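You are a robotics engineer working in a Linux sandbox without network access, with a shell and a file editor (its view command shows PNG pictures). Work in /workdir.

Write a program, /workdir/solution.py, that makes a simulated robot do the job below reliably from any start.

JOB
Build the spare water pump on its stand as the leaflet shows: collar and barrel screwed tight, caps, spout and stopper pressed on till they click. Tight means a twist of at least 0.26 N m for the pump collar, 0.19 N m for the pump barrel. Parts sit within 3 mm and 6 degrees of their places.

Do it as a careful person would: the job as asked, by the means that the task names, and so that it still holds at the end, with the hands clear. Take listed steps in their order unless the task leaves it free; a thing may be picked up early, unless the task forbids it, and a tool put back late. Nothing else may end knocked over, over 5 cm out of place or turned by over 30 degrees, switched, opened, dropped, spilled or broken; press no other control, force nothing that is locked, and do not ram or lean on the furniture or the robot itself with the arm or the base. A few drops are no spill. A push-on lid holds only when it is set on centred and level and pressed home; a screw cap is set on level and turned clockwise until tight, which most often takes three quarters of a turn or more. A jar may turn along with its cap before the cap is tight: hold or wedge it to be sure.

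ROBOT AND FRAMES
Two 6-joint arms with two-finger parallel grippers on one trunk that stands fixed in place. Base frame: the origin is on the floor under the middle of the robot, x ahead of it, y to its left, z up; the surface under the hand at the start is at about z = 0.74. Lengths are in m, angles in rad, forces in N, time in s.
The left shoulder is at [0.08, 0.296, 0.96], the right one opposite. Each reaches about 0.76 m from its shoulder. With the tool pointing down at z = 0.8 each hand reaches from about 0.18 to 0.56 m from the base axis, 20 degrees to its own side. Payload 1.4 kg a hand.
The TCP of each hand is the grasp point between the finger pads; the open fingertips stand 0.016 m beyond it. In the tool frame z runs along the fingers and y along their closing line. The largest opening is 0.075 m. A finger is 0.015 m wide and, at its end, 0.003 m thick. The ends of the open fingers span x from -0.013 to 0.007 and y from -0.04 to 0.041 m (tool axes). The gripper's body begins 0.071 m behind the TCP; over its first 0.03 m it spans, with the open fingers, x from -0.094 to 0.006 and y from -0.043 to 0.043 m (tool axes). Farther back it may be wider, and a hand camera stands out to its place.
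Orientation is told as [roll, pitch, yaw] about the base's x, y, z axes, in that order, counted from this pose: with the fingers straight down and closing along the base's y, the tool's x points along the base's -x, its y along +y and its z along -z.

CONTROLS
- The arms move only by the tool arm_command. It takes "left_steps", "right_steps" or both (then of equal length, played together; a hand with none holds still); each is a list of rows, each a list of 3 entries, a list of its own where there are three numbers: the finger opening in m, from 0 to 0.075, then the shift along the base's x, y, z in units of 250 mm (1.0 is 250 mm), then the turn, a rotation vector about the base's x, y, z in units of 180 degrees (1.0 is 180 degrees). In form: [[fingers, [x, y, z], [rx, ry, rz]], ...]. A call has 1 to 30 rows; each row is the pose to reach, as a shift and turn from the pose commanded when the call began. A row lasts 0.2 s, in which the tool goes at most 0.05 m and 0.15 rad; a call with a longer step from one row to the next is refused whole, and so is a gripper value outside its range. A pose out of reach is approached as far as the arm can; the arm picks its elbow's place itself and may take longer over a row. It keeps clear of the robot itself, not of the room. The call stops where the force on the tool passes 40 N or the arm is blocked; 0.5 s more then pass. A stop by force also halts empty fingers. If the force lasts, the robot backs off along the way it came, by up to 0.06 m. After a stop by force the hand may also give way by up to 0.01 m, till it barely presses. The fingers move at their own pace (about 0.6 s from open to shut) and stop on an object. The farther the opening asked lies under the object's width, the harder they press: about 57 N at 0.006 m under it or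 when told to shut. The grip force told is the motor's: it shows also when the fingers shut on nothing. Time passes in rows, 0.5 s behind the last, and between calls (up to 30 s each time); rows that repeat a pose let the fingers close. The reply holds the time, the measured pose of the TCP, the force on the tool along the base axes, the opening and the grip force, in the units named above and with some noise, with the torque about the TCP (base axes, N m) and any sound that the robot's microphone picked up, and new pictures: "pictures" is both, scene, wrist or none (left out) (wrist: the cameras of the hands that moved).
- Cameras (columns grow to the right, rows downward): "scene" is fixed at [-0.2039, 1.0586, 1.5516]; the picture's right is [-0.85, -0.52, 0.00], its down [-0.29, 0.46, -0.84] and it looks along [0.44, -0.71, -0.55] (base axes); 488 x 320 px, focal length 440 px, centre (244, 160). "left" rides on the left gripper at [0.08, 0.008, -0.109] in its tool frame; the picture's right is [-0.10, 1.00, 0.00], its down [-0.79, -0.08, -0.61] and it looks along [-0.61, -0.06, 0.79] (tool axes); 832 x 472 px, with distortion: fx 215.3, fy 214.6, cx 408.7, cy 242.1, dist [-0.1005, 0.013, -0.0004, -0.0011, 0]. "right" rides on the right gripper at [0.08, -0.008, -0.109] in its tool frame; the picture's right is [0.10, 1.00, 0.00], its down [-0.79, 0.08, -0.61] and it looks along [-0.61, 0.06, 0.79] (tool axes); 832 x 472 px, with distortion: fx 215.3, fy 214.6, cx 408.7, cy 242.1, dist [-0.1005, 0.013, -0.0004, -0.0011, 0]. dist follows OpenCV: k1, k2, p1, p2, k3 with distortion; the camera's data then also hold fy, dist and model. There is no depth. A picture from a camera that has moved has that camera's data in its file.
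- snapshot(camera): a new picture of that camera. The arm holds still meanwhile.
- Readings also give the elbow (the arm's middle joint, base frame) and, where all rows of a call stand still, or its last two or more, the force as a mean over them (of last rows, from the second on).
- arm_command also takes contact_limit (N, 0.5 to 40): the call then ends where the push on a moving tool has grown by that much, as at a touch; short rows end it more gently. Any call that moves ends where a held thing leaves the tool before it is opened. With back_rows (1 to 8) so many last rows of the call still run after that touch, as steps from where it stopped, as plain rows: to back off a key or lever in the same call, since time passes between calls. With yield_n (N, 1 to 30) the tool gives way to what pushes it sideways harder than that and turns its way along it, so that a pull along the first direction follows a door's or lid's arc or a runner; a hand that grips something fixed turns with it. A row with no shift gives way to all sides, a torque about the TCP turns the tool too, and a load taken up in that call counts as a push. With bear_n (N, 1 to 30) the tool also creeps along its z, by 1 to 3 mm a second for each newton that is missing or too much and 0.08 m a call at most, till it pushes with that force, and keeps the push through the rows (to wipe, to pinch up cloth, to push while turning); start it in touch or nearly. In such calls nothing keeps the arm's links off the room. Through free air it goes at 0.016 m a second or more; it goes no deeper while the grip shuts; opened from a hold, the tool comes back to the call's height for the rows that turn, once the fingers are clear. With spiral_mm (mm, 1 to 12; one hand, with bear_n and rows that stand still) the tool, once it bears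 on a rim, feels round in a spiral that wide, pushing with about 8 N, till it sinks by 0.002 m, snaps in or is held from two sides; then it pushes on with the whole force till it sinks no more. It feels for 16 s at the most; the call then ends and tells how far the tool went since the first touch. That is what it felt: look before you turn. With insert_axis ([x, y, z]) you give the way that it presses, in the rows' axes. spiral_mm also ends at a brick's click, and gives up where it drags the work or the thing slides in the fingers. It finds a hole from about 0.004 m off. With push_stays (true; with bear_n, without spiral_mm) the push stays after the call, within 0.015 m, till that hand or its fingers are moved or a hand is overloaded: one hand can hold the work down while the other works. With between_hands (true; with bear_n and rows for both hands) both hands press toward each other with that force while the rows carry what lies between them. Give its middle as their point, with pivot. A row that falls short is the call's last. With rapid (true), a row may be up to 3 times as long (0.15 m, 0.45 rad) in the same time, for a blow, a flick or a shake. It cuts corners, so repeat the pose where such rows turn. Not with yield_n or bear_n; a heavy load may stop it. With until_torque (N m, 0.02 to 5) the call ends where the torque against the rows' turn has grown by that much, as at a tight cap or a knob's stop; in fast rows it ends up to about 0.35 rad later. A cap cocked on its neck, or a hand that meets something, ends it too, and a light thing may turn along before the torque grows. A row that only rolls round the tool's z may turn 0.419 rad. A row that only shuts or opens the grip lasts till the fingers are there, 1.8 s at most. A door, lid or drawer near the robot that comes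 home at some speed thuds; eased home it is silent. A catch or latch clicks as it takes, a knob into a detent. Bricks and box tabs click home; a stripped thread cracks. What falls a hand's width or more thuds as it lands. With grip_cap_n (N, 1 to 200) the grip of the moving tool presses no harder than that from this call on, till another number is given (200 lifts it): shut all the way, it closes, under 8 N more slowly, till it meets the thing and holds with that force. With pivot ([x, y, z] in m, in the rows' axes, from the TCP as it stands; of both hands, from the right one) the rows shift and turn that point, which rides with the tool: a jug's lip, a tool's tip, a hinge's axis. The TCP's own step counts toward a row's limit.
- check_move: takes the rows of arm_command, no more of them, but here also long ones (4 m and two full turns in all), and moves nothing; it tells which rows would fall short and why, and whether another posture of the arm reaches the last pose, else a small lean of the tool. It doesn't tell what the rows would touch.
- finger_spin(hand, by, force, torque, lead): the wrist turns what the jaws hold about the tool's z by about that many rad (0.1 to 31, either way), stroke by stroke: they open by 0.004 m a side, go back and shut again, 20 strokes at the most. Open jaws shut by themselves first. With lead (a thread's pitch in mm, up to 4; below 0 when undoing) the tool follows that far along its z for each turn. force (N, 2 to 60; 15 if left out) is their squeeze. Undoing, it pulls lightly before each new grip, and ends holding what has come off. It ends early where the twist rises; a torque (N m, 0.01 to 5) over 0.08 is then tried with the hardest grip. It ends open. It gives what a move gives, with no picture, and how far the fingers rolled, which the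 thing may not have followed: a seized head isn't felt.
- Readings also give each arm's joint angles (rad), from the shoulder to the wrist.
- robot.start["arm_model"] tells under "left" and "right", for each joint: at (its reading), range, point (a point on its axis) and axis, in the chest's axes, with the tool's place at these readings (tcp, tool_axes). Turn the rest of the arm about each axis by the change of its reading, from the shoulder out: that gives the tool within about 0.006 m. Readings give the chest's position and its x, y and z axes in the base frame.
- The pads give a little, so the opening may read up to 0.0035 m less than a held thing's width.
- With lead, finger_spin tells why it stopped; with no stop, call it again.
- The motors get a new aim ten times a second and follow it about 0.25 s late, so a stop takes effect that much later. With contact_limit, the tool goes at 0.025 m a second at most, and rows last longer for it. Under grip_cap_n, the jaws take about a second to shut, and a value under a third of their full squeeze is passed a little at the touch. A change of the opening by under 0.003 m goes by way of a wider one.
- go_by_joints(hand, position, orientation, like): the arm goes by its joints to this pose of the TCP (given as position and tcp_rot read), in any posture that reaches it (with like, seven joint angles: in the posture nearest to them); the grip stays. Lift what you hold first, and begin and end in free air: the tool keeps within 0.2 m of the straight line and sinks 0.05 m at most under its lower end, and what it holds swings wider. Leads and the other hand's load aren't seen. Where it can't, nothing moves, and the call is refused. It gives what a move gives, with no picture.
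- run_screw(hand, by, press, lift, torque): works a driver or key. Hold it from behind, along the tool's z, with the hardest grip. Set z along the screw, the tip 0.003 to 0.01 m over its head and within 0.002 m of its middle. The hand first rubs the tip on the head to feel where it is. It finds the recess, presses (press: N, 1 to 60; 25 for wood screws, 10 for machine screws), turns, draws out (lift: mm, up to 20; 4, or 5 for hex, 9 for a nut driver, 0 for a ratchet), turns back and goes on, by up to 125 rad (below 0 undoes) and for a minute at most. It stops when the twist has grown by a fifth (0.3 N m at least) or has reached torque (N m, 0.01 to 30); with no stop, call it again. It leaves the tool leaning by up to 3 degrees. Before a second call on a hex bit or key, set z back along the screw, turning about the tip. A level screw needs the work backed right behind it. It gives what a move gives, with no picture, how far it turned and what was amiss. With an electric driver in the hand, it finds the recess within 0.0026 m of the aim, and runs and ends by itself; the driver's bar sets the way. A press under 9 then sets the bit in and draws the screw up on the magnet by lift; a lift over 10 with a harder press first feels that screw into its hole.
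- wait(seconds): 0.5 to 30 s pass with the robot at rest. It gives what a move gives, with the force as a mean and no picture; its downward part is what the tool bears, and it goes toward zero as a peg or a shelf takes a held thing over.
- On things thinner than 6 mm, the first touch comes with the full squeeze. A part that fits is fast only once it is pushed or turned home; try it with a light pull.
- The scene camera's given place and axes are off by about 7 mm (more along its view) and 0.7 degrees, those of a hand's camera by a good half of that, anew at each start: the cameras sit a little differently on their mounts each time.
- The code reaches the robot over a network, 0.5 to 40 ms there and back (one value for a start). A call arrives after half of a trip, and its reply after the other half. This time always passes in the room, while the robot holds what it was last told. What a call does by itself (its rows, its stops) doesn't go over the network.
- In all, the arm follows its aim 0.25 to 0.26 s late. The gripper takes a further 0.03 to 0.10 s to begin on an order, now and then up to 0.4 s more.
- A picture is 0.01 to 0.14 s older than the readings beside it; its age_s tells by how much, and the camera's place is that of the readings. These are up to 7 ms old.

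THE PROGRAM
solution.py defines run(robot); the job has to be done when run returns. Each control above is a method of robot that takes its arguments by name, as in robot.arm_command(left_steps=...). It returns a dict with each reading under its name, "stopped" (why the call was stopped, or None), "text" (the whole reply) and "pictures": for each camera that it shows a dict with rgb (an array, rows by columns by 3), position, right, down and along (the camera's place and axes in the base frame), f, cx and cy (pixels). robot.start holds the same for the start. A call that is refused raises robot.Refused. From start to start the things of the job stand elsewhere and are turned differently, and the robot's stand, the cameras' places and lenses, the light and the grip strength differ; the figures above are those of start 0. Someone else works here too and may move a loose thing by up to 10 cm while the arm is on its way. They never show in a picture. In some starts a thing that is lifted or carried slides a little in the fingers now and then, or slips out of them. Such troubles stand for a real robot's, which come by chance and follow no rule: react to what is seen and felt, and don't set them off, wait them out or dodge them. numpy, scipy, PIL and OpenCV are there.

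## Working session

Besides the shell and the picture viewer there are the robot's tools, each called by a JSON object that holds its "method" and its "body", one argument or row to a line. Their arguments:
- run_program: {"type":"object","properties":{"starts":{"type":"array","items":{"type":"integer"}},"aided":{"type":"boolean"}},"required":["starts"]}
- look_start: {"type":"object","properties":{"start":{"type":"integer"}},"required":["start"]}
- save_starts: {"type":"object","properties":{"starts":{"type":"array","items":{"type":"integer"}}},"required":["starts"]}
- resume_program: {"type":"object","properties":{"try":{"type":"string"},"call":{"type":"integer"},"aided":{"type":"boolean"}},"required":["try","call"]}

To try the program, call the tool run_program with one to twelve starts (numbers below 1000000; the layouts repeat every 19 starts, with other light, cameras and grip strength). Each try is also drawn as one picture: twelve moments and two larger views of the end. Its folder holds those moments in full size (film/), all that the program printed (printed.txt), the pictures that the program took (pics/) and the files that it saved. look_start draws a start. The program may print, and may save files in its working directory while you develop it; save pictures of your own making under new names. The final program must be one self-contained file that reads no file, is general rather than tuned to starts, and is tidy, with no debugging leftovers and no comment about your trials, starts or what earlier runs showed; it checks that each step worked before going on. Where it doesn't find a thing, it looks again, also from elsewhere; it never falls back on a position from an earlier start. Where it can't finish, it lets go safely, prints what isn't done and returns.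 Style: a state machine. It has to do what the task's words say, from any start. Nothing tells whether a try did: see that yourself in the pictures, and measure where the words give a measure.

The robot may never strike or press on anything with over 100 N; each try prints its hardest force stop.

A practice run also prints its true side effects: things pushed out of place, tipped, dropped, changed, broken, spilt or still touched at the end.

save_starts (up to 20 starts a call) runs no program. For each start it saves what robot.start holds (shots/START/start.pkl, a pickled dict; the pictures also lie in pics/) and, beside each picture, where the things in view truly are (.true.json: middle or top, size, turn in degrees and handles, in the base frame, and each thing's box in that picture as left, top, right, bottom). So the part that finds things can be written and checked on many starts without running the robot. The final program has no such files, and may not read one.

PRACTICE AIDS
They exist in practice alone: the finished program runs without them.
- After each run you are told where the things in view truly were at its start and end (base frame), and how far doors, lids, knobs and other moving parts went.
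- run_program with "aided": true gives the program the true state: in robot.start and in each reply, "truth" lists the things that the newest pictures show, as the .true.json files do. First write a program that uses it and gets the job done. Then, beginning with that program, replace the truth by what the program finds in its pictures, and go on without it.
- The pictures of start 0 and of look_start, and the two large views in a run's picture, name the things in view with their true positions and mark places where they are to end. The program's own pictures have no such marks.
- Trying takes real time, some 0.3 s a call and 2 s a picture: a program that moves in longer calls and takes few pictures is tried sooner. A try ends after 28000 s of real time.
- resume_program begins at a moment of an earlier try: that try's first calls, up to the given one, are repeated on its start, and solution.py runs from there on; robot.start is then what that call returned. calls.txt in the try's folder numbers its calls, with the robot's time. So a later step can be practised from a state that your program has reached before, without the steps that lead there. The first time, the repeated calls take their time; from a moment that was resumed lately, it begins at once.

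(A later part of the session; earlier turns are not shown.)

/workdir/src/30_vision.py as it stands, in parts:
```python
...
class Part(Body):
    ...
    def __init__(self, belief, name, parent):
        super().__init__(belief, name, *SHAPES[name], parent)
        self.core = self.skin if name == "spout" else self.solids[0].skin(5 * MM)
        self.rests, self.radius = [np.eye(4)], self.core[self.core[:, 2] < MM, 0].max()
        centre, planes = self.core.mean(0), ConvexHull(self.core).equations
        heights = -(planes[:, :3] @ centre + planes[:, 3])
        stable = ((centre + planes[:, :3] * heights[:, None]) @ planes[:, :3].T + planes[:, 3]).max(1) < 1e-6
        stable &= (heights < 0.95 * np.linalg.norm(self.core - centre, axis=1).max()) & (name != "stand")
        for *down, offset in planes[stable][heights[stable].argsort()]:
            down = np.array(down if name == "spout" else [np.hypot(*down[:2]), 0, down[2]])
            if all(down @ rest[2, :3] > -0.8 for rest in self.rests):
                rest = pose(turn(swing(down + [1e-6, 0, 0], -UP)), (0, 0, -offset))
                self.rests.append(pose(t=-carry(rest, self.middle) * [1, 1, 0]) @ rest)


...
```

```bash
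cd /workdir; cat src/35_search.py
```

```text
# ---------------------------------------------------------------- finding things

def hues(view, board, blockers):
    """Redness, blueness and brightness of each pixel, measured against the colour of the board."""
    image = cv2.GaussianBlur(np.float32(view.image), (0, 0), 1.0)
    points = carry(board.pose(), grid(np.linspace(-0.36, 0.36, 48), np.linspace(-0.13, 0.13, 16)))
    colours = sample(image, view.pixels(points))[view.shows(points, blockers)]
    if len(colours) < 20:
        return None
    red, green, blue = np.moveaxis(np.log(image / (np.median(colours, axis=0) + 1) + 0.15), 2, 0)
    return red - green, blue - green, (red + green + blue) / 3 - np.log(1.15)


def best_place(votes, points, template, spins):
    """The pose at which a template, a function of its own x and y, gathers most votes on a map."""
    offsets = grid(*[np.arange(-44, 45) * np.linalg.norm(points[1, 0] - points[0, 0])] * 2)
    scores = np.array([cv2.filter2D(np.float32(votes), -1, np.float32(template(*(offsets @ turn(spin * UP)).T[:2]).T),
                                    borderType=cv2.BORDER_CONSTANT) for spin in spins])
    k, i, j = np.unravel_index(scores.argmax(), scores.shape)
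    return pose(turn(spins[k] * UP), points[i, j])


def board_guess(views, blockers):
    """Where the pictures show a green area of the board's size."""
    points, votes = grid(np.arange(0.1, 0.8, 0.01), np.arange(-0.7, 0.9, 0.01), BOARD_TOP), 0
    for view, hands in zip(views, blockers):
        red, green, _ = np.log(sample(cv2.blur(view.image, (5, 5)), view.pixels(points)) + 4).transpose(2, 0, 1)
        seen = view.shows(points, hands)
        votes = votes + seen * (2 * ramp(green - red, *np.percentile((green - red)[seen], [40, 90])) - 1)
    return best_place(votes, points, lambda x, y: (abs(x) < BOARD_SIZE[0]) & (abs(y) < BOARD_SIZE[1]),
                      np.arange(-120, -59, 3) * DEG)


def fit_board(view, board, blockers):
    """Fit the board to the area that has its colour, which shadows along its edges don't have."""
    colours = hues(view, board, blockers)
    if colours is None:
        return 0
    red, blue, light = colours
    area = np.uint8((red < 0.05) & (red > -0.15) & (abs(blue) < 0.12) & (light < 0.42))
    sketch = copy.copy(view)
    sketch.lens, sketch.focal, sketch.centre = np.zeros(5), np.array([200.0, 200.0]), np.array([420.0, 280.0])
    rays = grid(np.arange(-420, 420) / 200, np.arange(-280, 280) / 200, 1).transpose(1, 0, 2)
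    area = cv2.remap(cv2.dilate(cv2.erode(area, np.ones((7, 7))), np.ones((9, 9))), np.float32(view.local_pixels(rays)),
                     None, cv2.INTER_NEAREST)
    border = max(cv2.findContours(area, cv2.RETR_EXTERNAL, cv2.CHAIN_APPROX_NONE)[0], key=cv2.contourArea)
    sketch.image = np.dstack([cv2.GaussianBlur(cv2.fillPoly(0 * area + 200, [cv2.convexHull(border)], 0), (0, 0), 1)] * 3)
    sketch.covers = view.covers
    return sketch.fit([board], blockers, (60, 45, 30, 20, 14, 10, 7, 5, 4, 3))[board]


class Sighting:
    """A view that is kept for searching, with images of how like each part's colour its pixels are."""

    BENCH = 0.005 * grid(np.arange(-111, 111), np.arange(-38, 61))

    def __init__(self, view, board, hands, colours):
        self.view, self.board = copy.copy(view), board
        self.view.camera, self.hands = view.camera.frozen(board), [hand.frozen(board) for hand in hands]
        red, blue, light = colours
        bench = carry(board.pose(), self.BENCH)
        self.seen = self.view.shows(bench[1::3, 1::3], hands).repeat(3, 0).repeat(3, 1)
        beside = (abs(self.BENCH[..., :2]) - BOARD_SIZE).max(2)
        table = view.pixels(bench)[self.seen & (beside > 0.015) & (beside < 0.06) & (self.BENCH[..., 1] > -0.15)]
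        table_blue, table_light = (np.median(sample(image, table[None])) if len(table) else usual
                                   for image, usual in ((blue, -0.05), (light, 0.45)))
        likeness = {None: np.min([ramp(red, 0.02, 0.06), ramp(red, 0.26, 0.2), ramp(blue - table_blue, 0.018, 0.045),
                                  ramp(blue, 0.2, 0.12), ramp(light, -0.25, 0)], axis=0),
                    "leaflet": ramp(light - table_light, 0.1, 0.4)}
        for name, (a, b) in HUES.items():
            along, across = (red * a + blue * b) / np.hypot(a, b), abs(red * b - blue * a) / np.hypot(a, b)
            likeness[name] = ramp(along / np.hypot(a, b), 0.3, 0.65) * ramp(across - 0.2 * along, 0.13, 0.03)
        likeness["stand"] = np.maximum(likeness["stand"], 0.5 * np.min([ramp(red + blue, 0.05, 0.12), ramp(red, 0.2, 0.15),
                                                                  ramp(blue, 0.01, 0.04), ramp(light, 0.25, 0.1)], axis=0))
        self.images = {name: np.uint8(255 * image) for name, image in likeness.items()}

    def likeness(self, body):
        return self.images.get(body.name, self.images[None])

    def map(self, body, height):
        """How like the body the bench looks, on a level at that height over the board."""
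        return self.seen * sample(self.likeness(body),
                                  self.view.pixels(carry(self.board.pose(), self.BENCH + height * UP))) / 255


def leaflet_guess(leaflet, sightings):
    """Where a bright sheet of the leaflet's width rises from the table, in the board's frame."""
    votes = sum(s.map(leaflet, -4 * MM) for s in sightings) / (sum(s.seen for s in sightings) + 0.5)
    points = Sighting.BENCH[::2, ::2] + (TABLE - BOARD_TOP) * UP
    foot = best_place((votes * (Sighting.BENCH[..., 1] > BOARD_SIZE[1]))[::2, ::2], points,
                      lambda x, y: (abs(y) < 0.035) * (abs(x) < 0.26) * np.where((abs(x) < 0.21) & (y > -MM), 1, -1),
                      np.arange(-21, 22, 3) * DEG)
    return foot @ shift(y=91 * MM)


Find = namedtuple("Find", "score place part")


def merit(option):
    return option.score


class Finder:
    """Looks for parts in kept views: first by their colour, then by their outline in each resting pose."""

    SHIFTS = grid(*[np.linspace(-0.024, 0.024, 33)] * 2)
    RING = np.array([turn(k * np.pi / 16 * UP)[:, 0] for k in range(32)])

    def __init__(self, cell, sightings):
        self.cell, self.sightings = cell, sightings

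    def spots(self, part, height):
        """Places on the bench where something has about the part's colour and size."""
        size = np.clip(np.ptp(part.core[:, 0]) / 0.01, 1.2, 5)
        votes = 0
        for sighting in self.sightings:
            like = np.float32(sighting.map(part, height))
            blob = cv2.GaussianBlur(like, (0, 0), 0.6 * size) - cv2.GaussianBlur(like, (0, 0), 2 * size)
            votes = votes + np.sqrt(np.maximum(cv2.dilate(blob, np.ones((3, 3))), 0))
        votes = cv2.GaussianBlur(votes / (sum(s.seen for s in self.sightings) + 0.5), (0, 0), 1)
        peaks = (votes == cv2.dilate(votes, np.ones((7, 7)))) & (votes > 0.1)
        return Sighting.BENCH[peaks][np.argsort(-votes[peaks])]

    def poses(self, part, spot, rest):
        """Ways in which the part may rest so at a spot: flat on a surface, or leaning over an edge."""
        if rest is part.rests[0] and part.name == "spout":
            return [SPOUT_HOLDER]
        floors = self.cell.floor(spot + (part.radius + 10 * MM) * self.RING, part)
        supports = [shift(z=height) for height in np.unique(floors)]
        if np.ptp(floors) and rest is part.rests[0] and part.radius > 0.012 and part.name != "stand":
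            across = np.cross(UP, unit((floors.mean() - floors) @ self.RING))
            supports += [pose(turn(lean * across), (floors.min() + lean * part.radius) * UP)
                         for lean in np.ptp(floors) / part.radius * np.array([0.6, 0.85])]
        return [pose(t=spot) @ support @ pose(turn(k * 105 * DEG * UP)) @ rest
                for k in range(1 if abs(rest[2, 2]) > 0.99 else 24) for support in supports]

    def stands(self, part, place):
        """Whether a part could stand upright so, neither sunk into an edge nor afloat."""
        def gaps(radius):
            ring = carry(place, radius * self.RING)
            return ring[:, 2] - self.cell.floor(ring, part)

        if part.name in ("spout", "stand") or tilt(place) < DEG:
            return part.name in ("spout", "stand") or gaps(part.radius - 3 * MM).min() > -MM and gaps(3 * MM).min() < MM
        return gaps(5 * MM).max() > 2 * MM and gaps(part.radius + 2 * MM)[carry(place, self.RING)[:, 2].argmax()] < 9 * MM

    def judge(self, part, solids, place, sightings):
        """How well the views show the solids near a pose, and the pose shifted to where they do best."""
        ghost, board = copy.copy(part), self.cell.board.pose()
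        ghost.parent, ghost.local, ghost.solids = None, board @ place, solids
        middle, total, weight = carry(place, part.middle), np.zeros(self.SHIFTS.shape[:2]), 0.15
        for sighting, blockers in sightings:
            view = sighting.view
            outline = view.outline(ghost, blockers)
            share = len(outline) / max(outline.total, 1)
            if share > 0.4 and len(outline) > 7:
                shifts = view.pixels(carry(board, middle + self.SHIFTS)) - view.pixels(carry(board, middle))
                reach = int(min(np.abs(shifts).max(), 30)) + 2
                score = cv2.dilate(view.matches(outline, reach, sighting.likeness(part)), np.ones((3, 3)))
                score = np.maximum(score, 0.85 * cv2.dilate(score, np.ones((7, 7))))
                total, weight = total + share * sample(score, shifts + reach), weight + share
        total = cv2.GaussianBlur(total, (0, 0), 0.6)
        return total.max() / weight, pose(t=self.SHIFTS[np.unravel_index(total.argmax(), total.shape)]) @ place

    def witnesses(self, part, middle):
        """The sightings that show a place best, each with the bodies that hide some of what is around it."""
        point, found = carry(self.cell.board.pose(), middle), []
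        around = point + part.size * np.vstack([np.eye(3), -np.eye(3), np.zeros(3)]) * 0.8
        others = [body for body in self.cell.things() if body is not part]
        for sighting in self.sightings:
            view = sighting.view
            if view.covers(point):
                blockers = [body for body in sighting.hands + others if view.hidden(around, [body]).any()]
                sight = point - view.camera.place()
                quality = view.shows(around, blockers).mean() ** 2 * (sight @ view.camera.pose()[:3, 2]) / (sight @ sight) ** 1.5
                found.append((quality, sighting, blockers))
        return [entry[1:] for entry in sorted(found, key=lambda entry: -entry[0])[:4] if entry[0] > 0]

    def best(self, part, rest, spot):
        """The best match of the part's core at a spot. Standing firm is preferred where it fits about as well."""
        def rated(place, witnesses):
            score, place = self.judge(part, part.solids[:None if part.name == "spout" else 1], place, witnesses)
            return Find(score - (0.07 if rest is not part.rests[0] else 0 if self.stands(part, place) else 0.15), place, part)

        witnesses, tried = self.witnesses(part, spot + carry(rest, part.middle)[2] * UP), []
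        for place in self.poses(part, spot, rest):
            tried.append(rated(place, witnesses[:1]))
            if len(tried) == 7 and max(tried, key=merit).score < 0.18:
                break
        return max((rated(find.place, witnesses) if find.score > 0.15 else find for find in sorted(tried, key=merit)[-4:]),
                   key=merit)

    def spun(self, part, place):
        """The pose turned about the core's axis to where the rest of the part fits best."""
        witnesses = self.witnesses(part, carry(place, part.middle))[:2]
        spins = [place @ pose(turn(k * 6 * DEG * UP)) for k in range(30 if part.name == "stand" else 60)]
        return max(spins, key=lambda T: self.judge(part, part.solids, T, witnesses)[0])

    def vacant(self, spot, room):
        return all(np.hypot(*(spot - carry(part.local, part.middle))[:2]) > room + np.ptp(part.core, axis=0).min() / 2
                   for part in self.cell.loose())

    def finds(self, part, rests, near):
        """Matches at the likeliest spots that no known part takes up, if asked only around `near`."""
        for rest in rests:
            if rest is part.rests[0] and part.name == "spout":
                spots = [carry(SPOUT_HOLDER, part.middle) * [1, 1, 0]]
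            else:
                spots = [spot for spot in self.spots(part, carry(rest, part.middle)[2] - 3 * MM)
                         if self.vacant(spot, 0) and (near is None or np.hypot(*(spot - near)[:2]) < 0.15)]
            yield from (self.best(part, rest, spot) for spot in spots[:5 if part.name in HUES else 24 // len(rests) + 4])

    def search(self, parts, near=None):
        """Enter the parts that are found in the belief: first those that clearly stand upright, then the rest."""
        for least, count in ((0.66, 1), (0.33, None)):
            finds = [find for part in parts if not part.known for find in self.finds(part, part.rests[:count], near)]
            for score, place, part in sorted(finds, key=merit, reverse=True):
                if score > least and not part.known and self.vacant(carry(place, part.middle), 2 * MM):
                    if part.name in ("stand", "collar"):
                        place = self.spun(part, place)
                    firm = tilt(place) < DEG and part.name != "spout"
                    part.put(self.cell.board, place, doubt(4, 0.3, 0.1, 5) if firm else doubt(4, 1.5, 3, 5))
                    part.known, part.score = True, score
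```

```bash
cd /workdir; cat src/40_arm.py src/50_hand.py
```

```text
# ---------------------------------------------------------------- arms

class Kinematics:
    """Closed-form kinematics of one arm. Joints: base, shoulder, elbow, wrist pitch, wrist yaw, roll."""

    UPPER, FORE, CRANK, WRIST, HAND, OFFSET = 0.264, 0.2523, 0.2402, 0.0741, 0.166, 0.044

    def __init__(self, model, chest):
        self.sign = -model["axis"][0][2]
        self.base = np.array([*model["point"][0][:2], model["point"][1][2]]) + chest
        self.low, self.high = np.delete(np.array(model["range"]), 2, 0).T
        self.low[2] = self.CRANK + 0.3

    def plane(self, base_angle):
        a = -self.sign * base_angle
        out, side = np.array([np.cos(a), np.sin(a), 0]), np.array([-np.sin(a), np.cos(a), 0])
        return side, lambda lean: np.sin(lean) * out + np.cos(lean) * UP

    def chain(self, q):
        """A point on each joint's axis, the axes, and the pose of the tool."""
        side, way = self.plane(q[0])
        shoulder = self.base + 0.02 * way(np.pi / 2)
        elbow = shoulder + self.UPPER * way(q[1])
        wrist = elbow + self.FORE * way(q[1] + q[2] - self.CRANK)
        lean, yaw = q[1] + q[2] + q[3], self.sign * (q[4] - np.pi / 2)
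        knuckle = wrist + self.WRIST * way(lean)
        z = way(lean) * np.cos(yaw) + side * np.sin(yaw)
        x = turn(-self.sign * q[5] * z) @ way(lean + np.pi / 2)
        tool = pose(np.column_stack([x, np.cross(z, x), z]), knuckle + self.HAND * z + self.OFFSET * x)
        axes = [-self.sign * UP, side, side, side, -self.sign * way(lean + np.pi / 2), -self.sign * z]
        return np.array([self.base, shoulder, elbow, wrist, knuckle, knuckle]), np.array(axes), tool

    def forward(self, q):
        return self.chain(q)[2]

    def joints(self, T):
        """Joint angles for a pose of the tool; beyond its reach the elbow bends the wrong way."""
        x, z = T[:3, 0], T[:3, 2]
        knuckle = T[:3, 3] - self.HAND * z - self.OFFSET * x - self.base
        base = -self.sign * heading(knuckle)
        side, way = self.plane(base)
        lean = np.arctan2(z @ way(np.pi / 2), z[2]) % (2 * np.pi)
        wrist = knuckle - self.WRIST * way(lean)
        out, up = wrist @ way(np.pi / 2) - 0.02, wrist[2]
        cosine = max((out ** 2 + up ** 2 - self.UPPER ** 2 - self.FORE ** 2) / (2 * self.UPPER * self.FORE), -1)
        bend = np.arccos(cosine) if cosine < 1 else 4 * (1 - cosine)
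        shoulder = np.arctan2(out, up) - np.arctan2(self.FORE * np.sin(bend), self.UPPER + self.FORE * np.cos(bend))
        front = way(lean + np.pi / 2)
        return np.array([base, shoulder, bend + self.CRANK, lean - shoulder - bend - self.CRANK,
                         np.pi / 2 + self.sign * np.arcsin(np.clip(z @ side, -1, 1)),
                         -self.sign * np.arctan2(x @ np.cross(z, front), x @ front)])

    def room(self, q):
        """How far the nearest joint is from its end; negative if it is past it."""
        return min((q - self.low).min(), (self.high - q).min())


class ArmError:
    """Where the tool truly is for given readings: a skewed mount, joint offsets and sag, all learned."""

    SIGMA = np.array([0.01] * 3 + [0.025] * 2 + [0.02, 0.025, 0.025, 0.05, 0.05, 0.04] + [0.001, 0.002, 0.005, 0.02])
    MASSES = (1.5, 1.0, 0.5, 0.9)

    def __init__(self, belief, kinematics):
        self.kinematics, self.values = kinematics, np.zeros(len(self.SIGMA))
        self.read = self.cached = None
        belief.add(self, self.SIGMA)

    def nudge(self, step):
        self.values, self.cached = self.values + step, None

    def note(self, read):
        self.read, self.cached = read, None

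    def correct(self, read):
        """The true pose for a pose as read, and how it moves with each error."""
        points, axes, tool = self.kinematics.chain(self.kinematics.joints(read))
        weights = [(points[1] + points[2]) / 2, (points[2] + points[3]) / 2, points[4], points[4] + 0.07 * tool[:3, 2]]
        sag = np.array([sum(-9.8 * mass * np.cross(at - points[j], UP) @ axes[j]
                            for mass, at in zip(self.MASSES[j - 1:], weights[j - 1:])) for j in (1, 2, 3, 4)])
        angles = self.values[3:11] + np.r_[0, 0, 0, sag * self.values[11:], 0]
        motion, twists = pose(t=self.values[:3]), []
        for point, axis, angle in zip([points[0], points[0], *points], [*np.eye(3)[:2], *axes], angles):
            moved = motion[:3, :3] @ axis
            twists.append(np.r_[np.cross(carry(motion, point), moved), moved])
            motion = motion @ about(point, axis * angle)
        twists = np.array(twists).T
        return motion @ read, np.hstack([np.eye(6)[:, :3], twists, twists[:, 3:7] * sag])

    def reading_for(self, true, rounds=5):
        read = true
        for _ in range(rounds):
            read = read @ inverse(self.correct(read)[0]) @ true
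        return read

    def pose(self):
        self.cached = self.cached or self.correct(self.read)
        return self.cached[0]

    def rates(self):
        self.pose()
        rates = np.zeros((6, len(self.belief.spread)))
        rates[:, self.slot] = self.cached[1]
        return rates


class Setback(Exception):
    """A move or a step didn't go as planned."""


class Arm:
    """One arm: its frames in the belief, and its moves. Goals are true poses of the tool, aims are as read."""

    OPEN = 0.075
    SHAKE = np.array([0.006, 0.02, -0.02, 0.018, 0.016, 0.012])

    def __init__(self, cell, side):
        start = cell.robot.start
        self.cell, self.side, self.opening, self.held = cell, side, self.OPEN, None
        self.kinematics = Kinematics(start["arm_model"][side], start["chest position"])
        self.error = ArmError(cell.belief, self.kinematics)
        self.tool, self.read = Frame(cell.belief, self.error), np.eye(4)
        self.fingers = Body(cell.belief, "fingers", finger_solids(self.OPEN), DARK, self.tool)
        self.hand = Body(cell.belief, "hand", hand_solids(self.OPEN), DARK, self.tool)
        self.note(start)
        self.aim, self.lag = self.read, np.zeros(6)
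        self.mount = inverse(self.read) @ camera_pose(start["pictures"][side])
        self.camera = Frame(cell.belief, self.tool, self.mount, doubt(3, 3, 0.35, 0.35))

    def note(self, reply):
        roll, pitch, yaw = reply[self.side + "_tcp_rot"]
        self.moved_to(pose(hand_axes(yaw, pitch, roll), reply[self.side + "_position"]))
        self.gap, self.force = reply[self.side + "_finger_gap"], np.array(reply[self.side + "_contact_force"])
        self.fingers.shape(finger_solids(round(self.gap, 4)))
        self.hand.shape(hand_solids(round(self.gap, 3)))

    def moved_to(self, read):
        change = inverse(self.read) @ read
        moved = np.linalg.norm(change[:3, 3]) / 0.1 + np.linalg.norm(rotvec(change[:3, :3])) / 0.5
        self.read = read
        self.error.note(read)
        if moved > 0.01:
            self.cell.belief.fade(self.tool, np.exp(-moved), doubt(0.6, 0.6, 0.1, 0.15))

    def pose(self):
        return self.tool.pose()

    def reading_for(self, goal):
        return self.error.reading_for(goal @ inverse(self.tool.local))

    def ahead(self, read):
        """The aim at which the soft arm comes to rest at a reading."""
        return pose(turn(self.lag[3:]) @ read[:3, :3], read[:3, 3] + self.lag[:3])

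    def aim_for(self, goal):
        return self.ahead(self.reading_for(goal))

    def call(self, aims, **options):
        """Send the arm through some aims. Tells why it ended short, if it did."""
        rows = [[self.opening, list((T[:3, 3] - self.aim[:3, 3]) / 0.25),
                 list(rotvec(T[:3, :3] @ self.aim[:3, :3].T) / np.pi)] for T in aims]
        reply = self.cell.note(self.cell.robot.arm_command(**{self.side + "_steps": rows}, **options))
        stop = reply["stopped"] or ("out of reach" if "out of reach" in reply["text"] else None)
        self.aim = self.read if stop else aims[-1]
        if self.held and self.gap < STEPS[self.held.name].width - 6 * MM:
            part = self.held
            self.cell.lose(part)
            raise Setback(f"the {part.name} slipped out of the fingers")
        return stop

    @staticmethod
    def line(start, end, stride=0.048, twist=0.145):
        step, spin = end[:3, 3] - start[:3, 3], rotvec(end[:3, :3] @ start[:3, :3].T)
        count = int(max(np.linalg.norm(step) / stride, np.linalg.norm(spin) / twist)) + 1
        return [pose(turn(spin * k / count) @ start[:3, :3], start[:3, 3] + step * k / count)
                for k in range(1, count + 1)]

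    def follow(self, aims, **options):
        """Like call, for any number of aims at any distance."""
        aims = [T for a, b in zip([self.aim] + aims, aims) for T in self.line(a, b)]
        while aims:
            turned = np.cumsum([np.linalg.norm(rotvec(a[:3, :3].T @ b[:3, :3])) for a, b in zip([self.aim] + aims, aims)])
            count = min(30, int((turned < 3.1).sum()))
            stop, aims = self.call(aims[:count], **options), aims[count:]
            if stop:
                return stop
        return None

    def go(self, aims):
        stop = self.follow(aims)
        if stop:
            raise Setback(f"the {self.side} arm was stopped: {stop}")

    def straight(self, goal, stride=0.012):
        self.go(self.line(self.aim, self.aim_for(goal), stride))

    def shaken(self, aims, strengths):
        """Aims with all joints rocking about them, so that friction can't hold the joints back."""
        rows = []
        for k, (aim, strength) in enumerate(zip(aims, strengths)):
            signs = np.array([(-1) ** ((k + 1) // 2)] + 5 * [(-1) ** (k // 2)])
            rows.append(self.kinematics.forward(self.kinematics.joints(aim) + strength * self.SHAKE * signs))
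        return rows

    def settle(self, goal, within=0.6 * MM, tries=2):
        """Come to rest at a goal in free air, learning how far the arm stays behind its aim."""
        wanted = self.reading_for(goal)
        for _ in range(tries):
            aim = self.ahead(wanted)
            self.go(self.line(self.aim, aim, 0.012)[:-1] + self.shaken([aim] * 12, np.linspace(1.05, 0.15, 12)) + [aim])
            lag = np.r_[aim[:3, 3] - self.read[:3, 3], rotvec(aim[:3, :3] @ self.read[:3, :3].T)]
            self.lag = np.clip(self.lag + 0.7 * (lag - self.lag), *np.outer([-1, 1], [0.015] * 3 + [0.05] * 3))
            if np.linalg.norm((wanted - self.read)[:3, 3] * [1, 1, 0.4]) < within:
                return True
        return False

    def glide(self, goal, strength=0.75, rows=8):
        """Go a short way in touch with things, rocking slightly."""
        aims = self.line(self.aim, self.aim_for(goal), 0.002)
        aims += aims[-1:] * max(2, rows - len(aims))
        self.go(self.shaken(aims, [strength] * len(aims)) + aims[-1:])

    def relax(self):
        """Stop pressing on whatever the hand touches."""
        self.go(self.line(self.aim, self.ahead(self.read), 0.006))

    def grip(self, opening, **options):
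        self.opening = min(opening, self.OPEN)
        self.call([self.aim] * 3, **options)

    def look(self):
        return self.view(self.cell.note(self.cell.robot.snapshot(camera=self.side)))

    def view(self, reply):
        picture = reply["pictures"][self.side]
        self.moved_to(camera_pose(picture) @ inverse(self.mount))
        return View(picture, self.camera)


class Cell:
    """The two arms and all that is known about the bench."""

    def __init__(self, robot):
        self.robot, self.belief, self.clicks = robot, Belief(), 0
        self.arms = [Arm(self, side) for side in ("left", "right")]
        self.board = Body(self.belief, "board", BOARD, DARK, blur=0.25)
        self.holders = Body(self.belief, "holders", HOLDERS, LIGHT, self.board, blur=0.4)
        self.leaflet = Body(self.belief, "leaflet", LEAFLET, LIGHT, self.board, blur=2)
        self.parts = {name: Part(self.belief, name, self.board) for name in STEPS}
        self.stand, self.readings = self.parts["stand"], {}
        self.note(robot.start)

    def note(self, reply):
        self.clicks += "snap" in reply["text"]
        if "left_position" in reply or "right_position" in reply:
            self.readings = {**self.readings, **reply, "pictures": None, "text": ""}
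            for arm in self.arms:
                arm.note(self.readings)
        return reply

    def other(self, arm):
        return self.arms[arm is self.arms[0]]

    def loose(self):
        return [part for part in self.parts.values() if part.known and part.parent is self.board]

    def pump(self):
        """The stand and what is on it."""
        return [part for part in self.parts.values() if self.stand.known and self.stand in (part, part.parent)]

    def things(self):
        return [body for body in (self.leaflet, self.holders, *self.parts.values())
                if body.known and (self.stand.known or body.parent is not self.stand)]

    def hands(self):
        return [body for arm in self.arms for body in (arm.fingers, arm.hand)]

    def floor(self, points, part=None):
        """The height of what lies under points, all in the board's frame: table, board or the stand's plate."""
        heights = np.where((abs(points[..., :2]) < BOARD_SIZE).all(-1), 0, TABLE - BOARD_TOP)
        if self.stand.known and part is not self.stand:
            local = carry(inverse(self.stand.pose()) @ self.board.pose(), points)
            heights[(abs(local[..., :2]) < PLATE[:2]).all(-1)] = PLATE[2]
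        return heights

    def lose(self, part):
        """Forget where a part is; its frame keeps the place where it was last."""
        part.attach(self.board)
        part.known = False
        for arm in self.arms:
            arm.held = None if arm.held is part else arm.held

    def sighting(self, view):
        colours = hues(view, self.board, self.hands() + self.pump())
        return [Sighting(view, self.board, self.hands(), colours)] if colours else []

    def study(self, arm, view, focus=(), count=6):
        """Fit the fingers, the bodies in focus and the largest others. Tells how well each shows, if at all."""
        blockers, eye = self.things() + self.hands(), view.camera.place()
        others = sorted((body for body in self.things() if body not in (*focus, self.leaflet)
                         and view.covers(carry(body.pose(), body.middle))),
                        key=lambda body: np.linalg.norm(body.place() - eye) / min(body.size, 0.05))
        shown = {}
        for body in (arm.fingers, *others[:2], *focus, *others[2:]):
            if body in focus or len(shown) <= count:
                score = view.locate(body, blockers)
                shown.update({} if score is None else {body: score})
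        view.fit([body for body, score in shown.items() if score > View.LEAST], blockers)
        return shown

    def see(self, arm, focus=()):
        """Take a picture and learn from it. Loose parts that aren't where they were are looked for nearby."""
        view = arm.look()
        shown = self.study(arm, view, focus)
        for part in self.loose():
            family = self.pump() if part is self.stand else [part]
            if part in shown and max(shown.get(body, 0) for body in family) < View.LEAST and (
                    part in focus or view.clear(part, self.things() + self.hands())):
                self.lose(part)
                Finder(self, self.sighting(view)).search([part], part.local[:3, 3])
                print(f"The {part.name} was not at its place" + ("; found it again." if part.known else "."))
                if part.known:
                    shown.update(self.study(arm, view, [part], 0))
        return shown

    def take_stock(self, shots):
        """Find everything from scratch in pictures that are kept with their arms and readings."""
        def replay():
            for arm, readings, reply in shots:
                self.note(readings)
                yield arm, arm.view(reply)
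            self.note(now)

        now, sightings = self.readings, []
        for arm, view in replay():
            self.study(arm, view)
            fit_board(view, self.board, self.hands())
            sightings += self.sighting(view)
        self.leaflet.put(self.board, leaflet_guess(self.leaflet, sightings), doubt(12, 0.3, 0.1, 3))
        self.leaflet.known = self.holders.known = True
        Finder(self, sightings).search(self.parts.values())
        for arm in self.arms:
            self.belief.loosen(arm.error, 0.2 * ArmError.SIGMA)
            self.belief.loosen(arm.camera, doubt(0.5, 0.5, 0.1, 0.1))
        for arm, view in replay():
            self.study(arm, view, count=14)
            view.fit([self.leaflet], self.things() + self.hands(), (10, 7, 5, 4, 3, 2))
```

```bash
cd /workdir; python - <<'E'
p='src/30_vision.py'
s=open(p).read()
s=s.replace("self.core[self.core[:, 2] < MM, 0].max()","self.core[self.core[:, 2] < self.core[:, 2].min() + MM, 0].max()")
open(p,'w').write(s)
E
cat dev/lab.py; cat dev/t25.py; cat dev/t21.py | head -30; cat dev/par.sh; cd dev; time ./par.sh t25.py
```

```text
import glob,pickle,sys,time
for _f in sorted(glob.glob('/workdir/src/*.py')): exec(compile(open(_f).read(),_f,'exec'))
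np.set_printoptions(precision=4,suppress=True,linewidth=200)
NAMES={'pump stand':'stand','neck seal':'seal','dip tube':'tube','valve pin':'pin','coil spring':'spring','pump bellows':'bellows','pump plunger':'plunger','pump collar':'collar','valve cap':'valve cap','pump barrel':'barrel','push cap':'push cap','vent stopper':'stopper','pump board':'board','pump spout':'spout'}
def true_poses(truth):
    OFF={'collar':shift(0,0.0016,0),'spout':shift(0,0.0343,0)}
    return {NAMES[t['name']]:pose(turn([0,0,t['yaw']*DEG]),[*t['centre'][:2],t['foot_top_z'][0]])@OFF.get(NAMES[t['name']],np.eye(4)) for t in truth if t['name'] in NAMES}
class Fake:
    def __init__(s,start): s.start=start
def load_start(n): return pickle.load(open(f'/workdir/shots/{n}/start.pkl','rb'))
def draw(view,bodies,others=None,scale=3,gain=1.5,box=None):
    im=np.clip(view.image*gain,0,255).astype(np.uint8)
    O=[view.outline(b,others or bodies) for b in bodies]
    if box is None: box=(0,0,im.shape[1],im.shape[0])
    x0,y0,x1,y1=map(int,box)
    im=cv2.warpAffine(im,np.array([[scale,0,(0.5-x0)*scale-0.5],[0,scale,(0.5-y0)*scale-0.5]],float),(int((x1-x0)*scale),int((y1-y0)*scale)),flags=cv2.INTER_CUBIC)
    for o in O:
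        for p in o.pixels:
            q=((p-[x0,y0]+0.5)*scale-0.5)
            cv2.circle(im,(int(q[0]*16),int(q[1]*16)),12,(255,0,255),-1,cv2.LINE_AA,4)
    return im
def crop(view,body,bodies,size=300,half=None,gain=1.5):
    c=carry(body.pose(),body.middle);p=view.pixels(c);half=int(half or 1.15*body.size*view.focal[0]/np.linalg.norm(c-view.camera.place())+4)
    p=np.rint(p)
    return cv2.resize(draw(view,bodies,scale=size/2/half,box=(p[0]-half,p[1]-half,p[0]+half,p[1]+half),gain=gain),(size,size))
def sheet(ims,n,path='/workdir/v/a.png'):
    ims=list(ims)
    while len(ims)%n: ims.append(ims[0]*0)
    cv2.imwrite(path,np.vstack([np.hstack(ims[i:i+n]) for i in range(0,len(ims),n)])[...,::-1])
def see(cell,A,bodies=None):
    v=A.look(); B=[b for b in cell.parts.values() if b.known]
    vis=[b for b in sorted(bodies or B,key=lambda b:-b.size) if v.covers(b.place()) and (bodies or v.pixels(b.place())[1]<215)]
    ok=[b for b in vis if v.locate(b,B)]
    v.agreed=v.fit(ok,B) if ok else {}
    return v
def aided(robot):
    cell=Cell(robot); TP=true_poses(robot.start['truth'])
    for n,b in cell.parts.items():
        if n in TP: b.put(None,TP[n],doubt(0.4,0.3,0.05,0.5)); b.known=True
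    B=[b for b in cell.parts.values() if b.known]
    for A in cell.arms.values():
        v=View(robot.start['pictures'][A.side],A.camera)
        vis=[b for b in sorted(B,key=lambda b:-b.size) if v.covers(b.place()) and v.pixels(b.place())[1]<215]
        ok=[b for b in vis if v.locate(b,B)]
        if ok: v.fit(ok,B)
    return cell
def at(x,y,z,yaw=0,pitch=0,roll=0): return pose(hand_axes(yaw,pitch,roll),[x,y,z])
def bearing(A,p): return heading(np.array(p[:2])-A.kinematics.base[:2])
def facing(A,p,z,dyaw=0,pitch=0): return at(p[0],p[1],z,bearing(A,p)+dyaw,pitch)
def up(T,h): return shift(z=h)@T
def best_yaw(cell,A,b,z,pitch=0,half=0.03,span=1.6):
    p=b.place(); best=None
    for d in np.arange(-span,span+0.01,0.2):
        T=facing(A,p,z,d,pitch)
        if min(A.kinematics.room(T),A.kinematics.room(up(T,0.06)))<0.05: continue
        pts=carry(T,[(x,s*(half+0.004),0) for x in(-0.04,-0.02,0,0.006) for s in(-1,1)])
        c=min([np.linalg.norm(pts[:,:2]-o.place()[:2],axis=1).min()-o.size*0.75 for o in cell.parts.values() if o is not b and o.known])
        sc=min(c,0.015)-0.003*abs(d)
        if best is None or sc>best[0]: best=(sc,d)
    return facing(A,p,z,best[1],pitch)
def pick(cell,A,b,height,width,pitch=0,force=20,dyaw=None,offset=(0,0,0)):
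    z=b.place()[2]+height
    G=best_yaw(cell,A,b,z,pitch,width/2+0.008) if dyaw is None else facing(A,b.place(),z,dyaw,pitch)
    rel=inverse(pose(t=b.place()))@G@shift(*offset)
    goal=lambda: pose(t=b.place())@rel
    A.opening=min(0.075,width+0.018)
    top=b.place()[2]+b.middle[2]*2
    H=A.pose().copy(); H[2,3]=max(H[2,3],0.90); H2=goal(); H2[2,3]=max(0.90,z)
    A.travel(H,H2,up(goal(),top+0.03-z)); see(cell,A)
    A.settle(up(goal(),top+0.022-z),tries=1)
    A.settle(goal(),tries=2)
    o=A.grip(0.0,rows=7,grip_cap_n=force)
    b.attach(A.tool,doubt(1,1,2,2))
    print('pick',b.name,'gap',A.gap,o[A.side+'_gripper_force'],o['stopped'],'local',b.local[:3,3]*1000)
    return goal

class Tap:
    """logs every call"""
    def __init__(s,robot): s.r=robot; s.start=robot.start; s.Refused=robot.Refused; s.n=0; s.f=open('tap.txt','w'); s.truth={}
    def __getattr__(s,name):
        def f(**kw):
            o=getattr(s.r,name)(**kw); s.n+=1
            for t in o.get('truth',[]) or []: s.truth[NAMES.get(t['name'],t['name'])]=t
            k={a:(len(b) if a.endswith('steps') else b) for a,b in kw.items()}
            side='right' if 'right_steps' in kw or kw.get('hand')=='right' else 'left'
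            keep=[l for l in o['text'].split('\n') if not l.startswith(('left_','right_','chest','time_s')) and 'joints allow' not in l]
            s.f.write('%d %s %s t=%s %s | %s\n'%(s.n,name,k,o.get('time_s'),' '.join(str(o.get(side+x)).replace(' ','') for x in('_position','_tcp_rot','_contact_force','_wrist_torque','_finger_gap','_gripper_force')) if 'time_s' in o and side+'_position' in o else '',str(o.get('stopped') or '')+' / '.join(keep)[:600])); s.f.flush()
            return o
        return f
    def mark(s,*a): s.f.write('## '+' '.join(map(str,a))+'\n')
def see(cell,A,bodies=None,fingers=True):
    v=A.look(); B=[b for b in cell.parts.values() if b.known]+[a.fingers for a in cell.arms.values()]
    vis=[b for b in sorted(bodies or B[:-2],key=lambda b:-b.size) if v.covers(b.place()) and (bodies or v.pixels(b.place())[1]<215)]
    if fingers: vis=[A.fingers]+vis
    ok=[b for b in vis if v.locate(b,B)]
    v.agreed=v.fit(ok,B) if ok else {}
    return v
def true_rel(tap,a,b):
    t,u=tap.truth[a],tap.truth[b]; return [round((t['centre'][k]-u['centre'][k])*1000) for k in(0,1)],round((t['foot_top_z'][0]-u['foot_top_z'][0])*1000),t['tilt'],t['yaw']
def aim_part(A,b,target,free_spin=True):
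    """tool pose that takes the held body to the target pose"""
    T=b.pose()
    if free_spin: target=pose(turn(swing(T[:3,2],target[:3,2]))@T[:3,:3],target[:3,3])
    return target@inverse(T)@A.pose()
def offset(b,target):
    D=inverse(target)@b.pose(); return 'off %s lean %.1f'%(np.round(target[:3,:3]@D[:3,3]*1000,1),tilt(D)/DEG)

def checkpoint(cell,name):
    r=cell.robot; cell.robot=None; rep=cell.reply; cell.reply=None
    pickle.dump((cell,r.n,r.truth),open('/workdir/ck/%s.pkl'%name,'wb')); cell.robot=r; cell.reply=rep; print('CHECKPOINT',name,r.n)
def restore(robot,name):
    cell,n,tr=pickle.load(open('/workdir/ck/%s.pkl'%name,'rb')); robot.n=n; robot.truth=tr; cell.robot=robot; return cell
K=[0]
def shot(cell,A,bs,tag=''):
    v=see(cell,A,bs); K[0]+=1
    cv2.imwrite('s%02d.png'%K[0],draw(v,bs+[A.fingers],[b for b in cell.parts.values() if b.known]+[A.fingers],box=(300,110,520,330))[...,::-1])
    cell.robot.mark('shot',K[0],tag,{b.name:float(round(a,2)) for b,a in v.agreed.items()}); return v
def bring(cell,A,b,seat,hover,refs,dyaw=0,pitch=0):
    cell.robot.mark('bring',b.name); S=cell.parts['stand']
    H=A.pose().copy(); H[2,3]=max(0.90,H[2,3]+(0.06 if H[2,3]<0.9 else 0)); A.follow(A.line(A.aim,A.reading_for(H),0.03)); shot(cell,A,[b],'held')
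    G=facing(A,S.place(),0.9,dyaw,pitch); G=pose(G[:3,:3],G[:3,3]+up(seat(),hover)[:3,3]-(G@b.local)[:3,3])
    H[2,3]=G[2,3]+0.015
    A.travel(H,up(G,0.015)); shot(cell,A,[b]+refs,'over')
    A.settle(aim_part(A,b,up(seat(),hover)),tries=2); shot(cell,A,[b]+refs,'hover')
    A.settle(aim_part(A,b,up(seat(),hover)),tries=3); print(b.name,offset(b,up(seat(),hover)),true_rel(cell.robot,b.name,'stand'))
def leave(cell,A,b,w,refs=()):
    S=cell.parts['stand']
    A.grip(min(0.075,w+0.014)); b.attach(S,doubt(1,3,1,3)); A.follow(A.line(A.aim,up(A.pose()*0+A.read,0.04),0.02)); shot(cell,A,[b,S,*refs],'left'); print('END',b.name,true_rel(cell.robot,b.name,'stand'),b.local[:3,3]*1000)
def screw(cell,A,b,G0,limit,strokes=6,push=0.014,first=True):
    S=cell.parts['stand']; robot=cell.robot
    for stroke in range(strokes):
        c=S.place()
        if stroke or not first:
            A.grip(0.075); A.travel(up(A.pose(),0.045),up(G0,0.045)); see(cell,A,[S]); G0=up(G0,-0.0015); G0[:2,3]=S.place()[:2]; A.settle(up(G0,0.035),tries=1); A.settle(G0,tries=2); A.grip(0,rows=7)
        o=A.call([A.reading_for(about(c,[0,0,-np.pi/30*k])@up(G0,-push)) for k in range(1,30)],until_torque=limit)
        t=A.torque[2]; A.look(); print(stroke,o['stopped'],t,A.force,true_rel(robot,b.name,'stand'),robot.truth['stand']['yaw'])
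        if o['stopped']: break
def push(cell,A,b,seat,n,step=0.004,maxf=40):
    line=''
    for i in range(n):
        o=A.call([up(A.aim,-step/2),up(A.aim,-step)]); D=inverse(seat())@b.pose()
        line+=' (%.1f,%.1f,%.1f|%.0fN)'%(*(b.place()-seat()[:3,3])*1000,A.force[2])+('CLICK' if 'snap' in o['text'] else '')
        if A.force[2]>maxf or 'snap' in o['text'] or o['stopped']: break
    print(line,o['stopped'] or '')
def load_survey(n):
    return pickle.load(open(glob.glob(f'/workdir/runs/02[67]_start{n}/survey.pkl')[0],'rb'))
class Fixed:
    def __init__(s,T): s.T=T
    def pose(s): return s.T
    def place(s): return s.T[:3,3]
from lab import *
from t21 import tposes
def stock(n):
    start,log,truth=load_survey(n)
    cell=Cell(Fake(start)); A={a.side:a for a in cell.arms}
    cell.board.put(None,board_guess([a.view(start) for a in cell.arms],[cell.hands()]*2),doubt(40,1,0.05,5))
    shots=[(a,cell.readings,start) for a in cell.arms]
    for side,rd,pic in log: cell.note(rd); shots.append((A[side],cell.readings,{'pictures':{side:pic}}))
    cell.take_stock(shots)
    return cell,shots,truth
if __name__=='__main__':
  for n in map(int,sys.argv[1:]):
    t1=time.time(); cell,shots,truth=stock(n); T=tposes(truth)
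    tl={NAMES.get(t['name']):t.get('tilt',0) for t in truth}
    # align gauge
    names=[k for k,p in cell.parts.items() if p.known and not tl[k]]
    a=np.array([cell.parts[k].local[:2,3] for k in names]); b=np.array([T[k][:2,3] for k in names])
    M=cv2.estimateAffinePartial2D(a*1000,b*1000,method=cv2.LMEDS)[0]; sc=np.hypot(*M[:,0]); E=dict(zip(names,np.linalg.norm(a*1000@M[:,:2].T+M[:,2]-b*1000,axis=1)))
    D=inverse(T['leaflet'])@cell.leaflet.local
    line='%d scale %.3f med %.1f leaf %s %.0f'%(n,sc,np.median(list(E.values())),np.round(D[:2,3]*1000),heading(D[:,0])/DEG)
    for name,p in cell.parts.items():
        if not p.known: line+=' %s MISSING'%name; continue
        e=E.get(name,0); dt=tilt(p.local)/DEG-tl[name]; dz=(p.local-T[name])[2,3]*1000
        sp=0 if len(p.solids)==1 else wrap(heading(p.local[:,0])-heading(T[name][:,0]))/DEG
        if name=='stand': sp=(sp+90)%180-90
        if e>2.5 or abs(dt)>3 or abs(sp)>3 or abs(dz)>2 and not tl[name]: line+=' [%s e%.0f dz%.0f tilt %.0f/%d spin %.0f]'%(name,e,dz,tilt(p.local)/DEG,tl[name],sp)
    t2=time.time()-t1; low=[]
    for A,rd,rep in shots:
        cell.note(rd); v=A.view(rep); sh=cell.study(A,v,count=14)
        low+=[(b.name,round(float(s),2)) for b,s in sh.items() if s<0.33 and v.clear(b,cell.things()+cell.hands())]
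    print(line,'low',low,'t %.1f'%t2,flush=True)
from lab import *
def replay(cell,start,log):
    for k in range(8):
        if k<2: A=list(cell.arms.values())[k]; cell.note(start); yield A,A.view(start)
        else:
            side,rd,pic=log[k-2]; cell.note(rd); A=cell.arms[side]; yield A,A.view({'pictures':{side:pic}})
def prepare(n):
    start,log,truth=load_survey(n)
    cell=Cell(Fake(start)); hands=cell.hands()
    cell.board.put(None,board_guess([View(start['pictures'][A.side],A.camera) for A in cell.arms.values()],[hands]*2),doubt(40,1,0.05,5))
    S=[]
    for A,v in replay(cell,start,log):
        if v.locate(A.fingers,hands): v.fit([A.fingers],hands)
        if fit_board(v,cell.board,hands)>0: S.append(Sighting(v,cell.board,hands,hues(v,cell.board,hands)))
    return cell,S,truth
def tposes(truth):
    T=true_poses(truth); tb=T['board'].copy(); tb[2,3]=BOARD_TOP
    for t in truth:
        if t['name']=='pump leaflet': T['leaflet']=pose(turn([0,0,t['yaw']*DEG]),[*t['centre'][:2],0.74])
    return {k:inverse(tb)@v for k,v in T.items()}
if __name__=='__main__':
  for n in map(int,sys.argv[1:]):
    t=time.time(); cell,S,truth=prepare(n); T=tposes(truth); t1=time.time()
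    cell.leaflet.local=leaflet_guess(cell.leaflet,S); cell.leaflet.known=cell.holders.known=True
    D=inverse(T['leaflet'])@cell.leaflet.local
    line='%d views %d leaflet %s %.0f |'%(n,len(S),np.round(D[:2,3]*1000),heading(D[:,0])/DEG)
    F=Finder(cell,S)
    for name,p in cell.parts.items():
        if name=='spout': continue
        f=F.finds(p,p.rests[:1]); d=[np.linalg.norm((x.place-T[name])[:2,3]) for x in f]
#!/bin/bash
s=$1; shift
python $s 0 1 2 3 4 5 6 7 8 9 > /tmp/a.txt 2>&1 &
python $s 10 11 12 13 14 15 16 17 18 > /tmp/b.txt 2>&1
wait; cat /tmp/a.txt /tmp/b.txt
0 scale 0.994 med 0.2 leaf [0. 0.] -0 low [] t 12.7
1 scale 0.994 med 0.5 leaf [ 3. -0.] -1 [stand e0 dz0 tilt 0/0 spin 3] low [('fingers', 0.32), ('holders', 0.19)] t 8.9
2 scale 0.994 med 0.5 leaf [-52.  -1.] 0 low [('fingers', 0.31), ('holders', 0.22)] t 9.3
3 scale 0.997 med 0.3 leaf [1. 0.] -0 [barrel e0 dz11 tilt 0/16 spin 0] low [('holders', 0.29)] t 12.2
4 scale 0.994 med 0.2 leaf [1. 1.] 0 low [('holders', 0.27)] t 8.6
5 scale 0.995 med 0.3 leaf [-1. -1.] 1 low [] t 9.5
6 scale 0.996 med 0.5 leaf [-0.  1.] 0 low [] t 12.1
7 scale 0.995 med 0.4 leaf [-11.   2.] -1 low [] t 10.2
8 scale 0.995 med 0.4 leaf [ 0. -0.] -0 low [('fingers', 0.31), ('holders', 0.26)] t 9.2
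9 scale 0.995 med 0.4 leaf [1. 1.] -0 low [] t 10.4
10 scale 0.995 med 0.5 leaf [ 0. -0.] -1 low [('holders', 0.29), ('spring', 0.27)] t 9.7
11 scale 0.994 med 0.3 leaf [-0.  1.] -0 low [] t 11.3
12 scale 0.996 med 0.3 leaf [-0. -0.] -0 low [('fingers', 0.29)] t 7.9
13 scale 0.991 med 0.4 leaf [-2.  3.] 0 low [('holders', 0.28)] t 11.6
14 scale 0.997 med 0.9 leaf [ 1. -3.] 0 low [('fingers', 0.29)] t 12.6
15 scale 0.996 med 0.4 leaf [-0. -1.] -0 low [] t 10.5
16 scale 0.995 med 0.5 leaf [ 3. -2.] -0 low [('holders', 0.27)] t 13.6
17 scale 0.997 med 0.6 leaf [-1. -3.] -1 low [('holders', 0.25)] t 10.5
18 scale 0.994 med 0.6 leaf [-6. -1.] -0 [barrel e0 dz2 tilt 0/11 spin 0] low [('holders', 0.29)] t 10.7
real	2m3.618s
user	3m48.566s
sys	0m2.257s
```

```bash
cd /workdir; ls runs | tr '\n' ' '; cat runs/*/tap.txt 2>/dev/null | awk -F'|' '{print $2}' | sed 's/[0-9.]\+/N/g' | cut -c1-260 | sort | uniq -c | sort -rn | head -24; cat solution.py | head -40
```

```text
002_start1 003_start0 004_start0 005_start0 006_start0 008_start0 009_start0 010_start0 010_start1 011_start0 012_start0 013_start0 014_start0 014_start1 015_start0 016_start0 017_start0 018_start0 019_start0 020_start0 021_start0 022_start0 023_start0 024_start0 024_start2 025_start0 026_start0 026_start1 026_start2 026_start3 026_start4 026_start5 026_start6 026_start7 026_start8 026_start9 027_start10 027_start11 027_start12 027_start13 027_start14 027_start15 027_start16 027_start17 027_start18     803  
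    153  taken
     84 
      4  left hand out of reach, approached as far as the arm can: row N (row N: the arm would meet the robot's body; short by N m and N rad)
      3  stopped in row N (left hand): the torque grew by the amount asked; the commanded pose is now the measured onestopped in row N (left hand): the torque grew by the amount asked; the commanded pose is now the measured one
      3  left hand out of reach, approached as far as the arm can: row N (row N: joint N at its end (N is at the shoulder); short by N m and N rad)
      3  heard: snap
      3  fingers rolled: N / strokes: N
      2  heard: thud
      1  the left tool went since the first touch: [N, N, -N]
      1  the left tool went since the first touch: [N, -N, -N]
import sys; sys.path.insert(0,'/workdir/dev')
from lab import *
def run(robot):
    cell=Cell(robot); L,R=cell.arms['left'],cell.arms['right']; log=[]; T={}
    def shot(A):
        o=robot.snapshot(camera=A.side); log.append((A.side,dict(cell.reply,pictures=None),o['pictures'][A.side]))
        for t in o.get('truth',[]): T.setdefault(t['name'],t)
    def go(A,*a):
        o=A.travel(at(*a))
        if o['cut']: print('cut',A.side,a)
        shot(A)
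    go(R,0.32,-0.28,0.95,0,0); go(R,0.40,-0.28,0.96,0,-0.5)
    go(L,0.38,0.10,0.97,-0.3,-0.5); go(L,0.40,0.40,0.96,0.1,-0.5); go(L,0.32,0.42,0.95,0,0)
    go(R,0.38,-0.02,0.97,0.3,-0.5)
    for t in robot.start['truth']: T.setdefault(t['name'],t)
    pickle.dump((robot.start,log,list(T.values())),open('survey.pkl','wb'))
```

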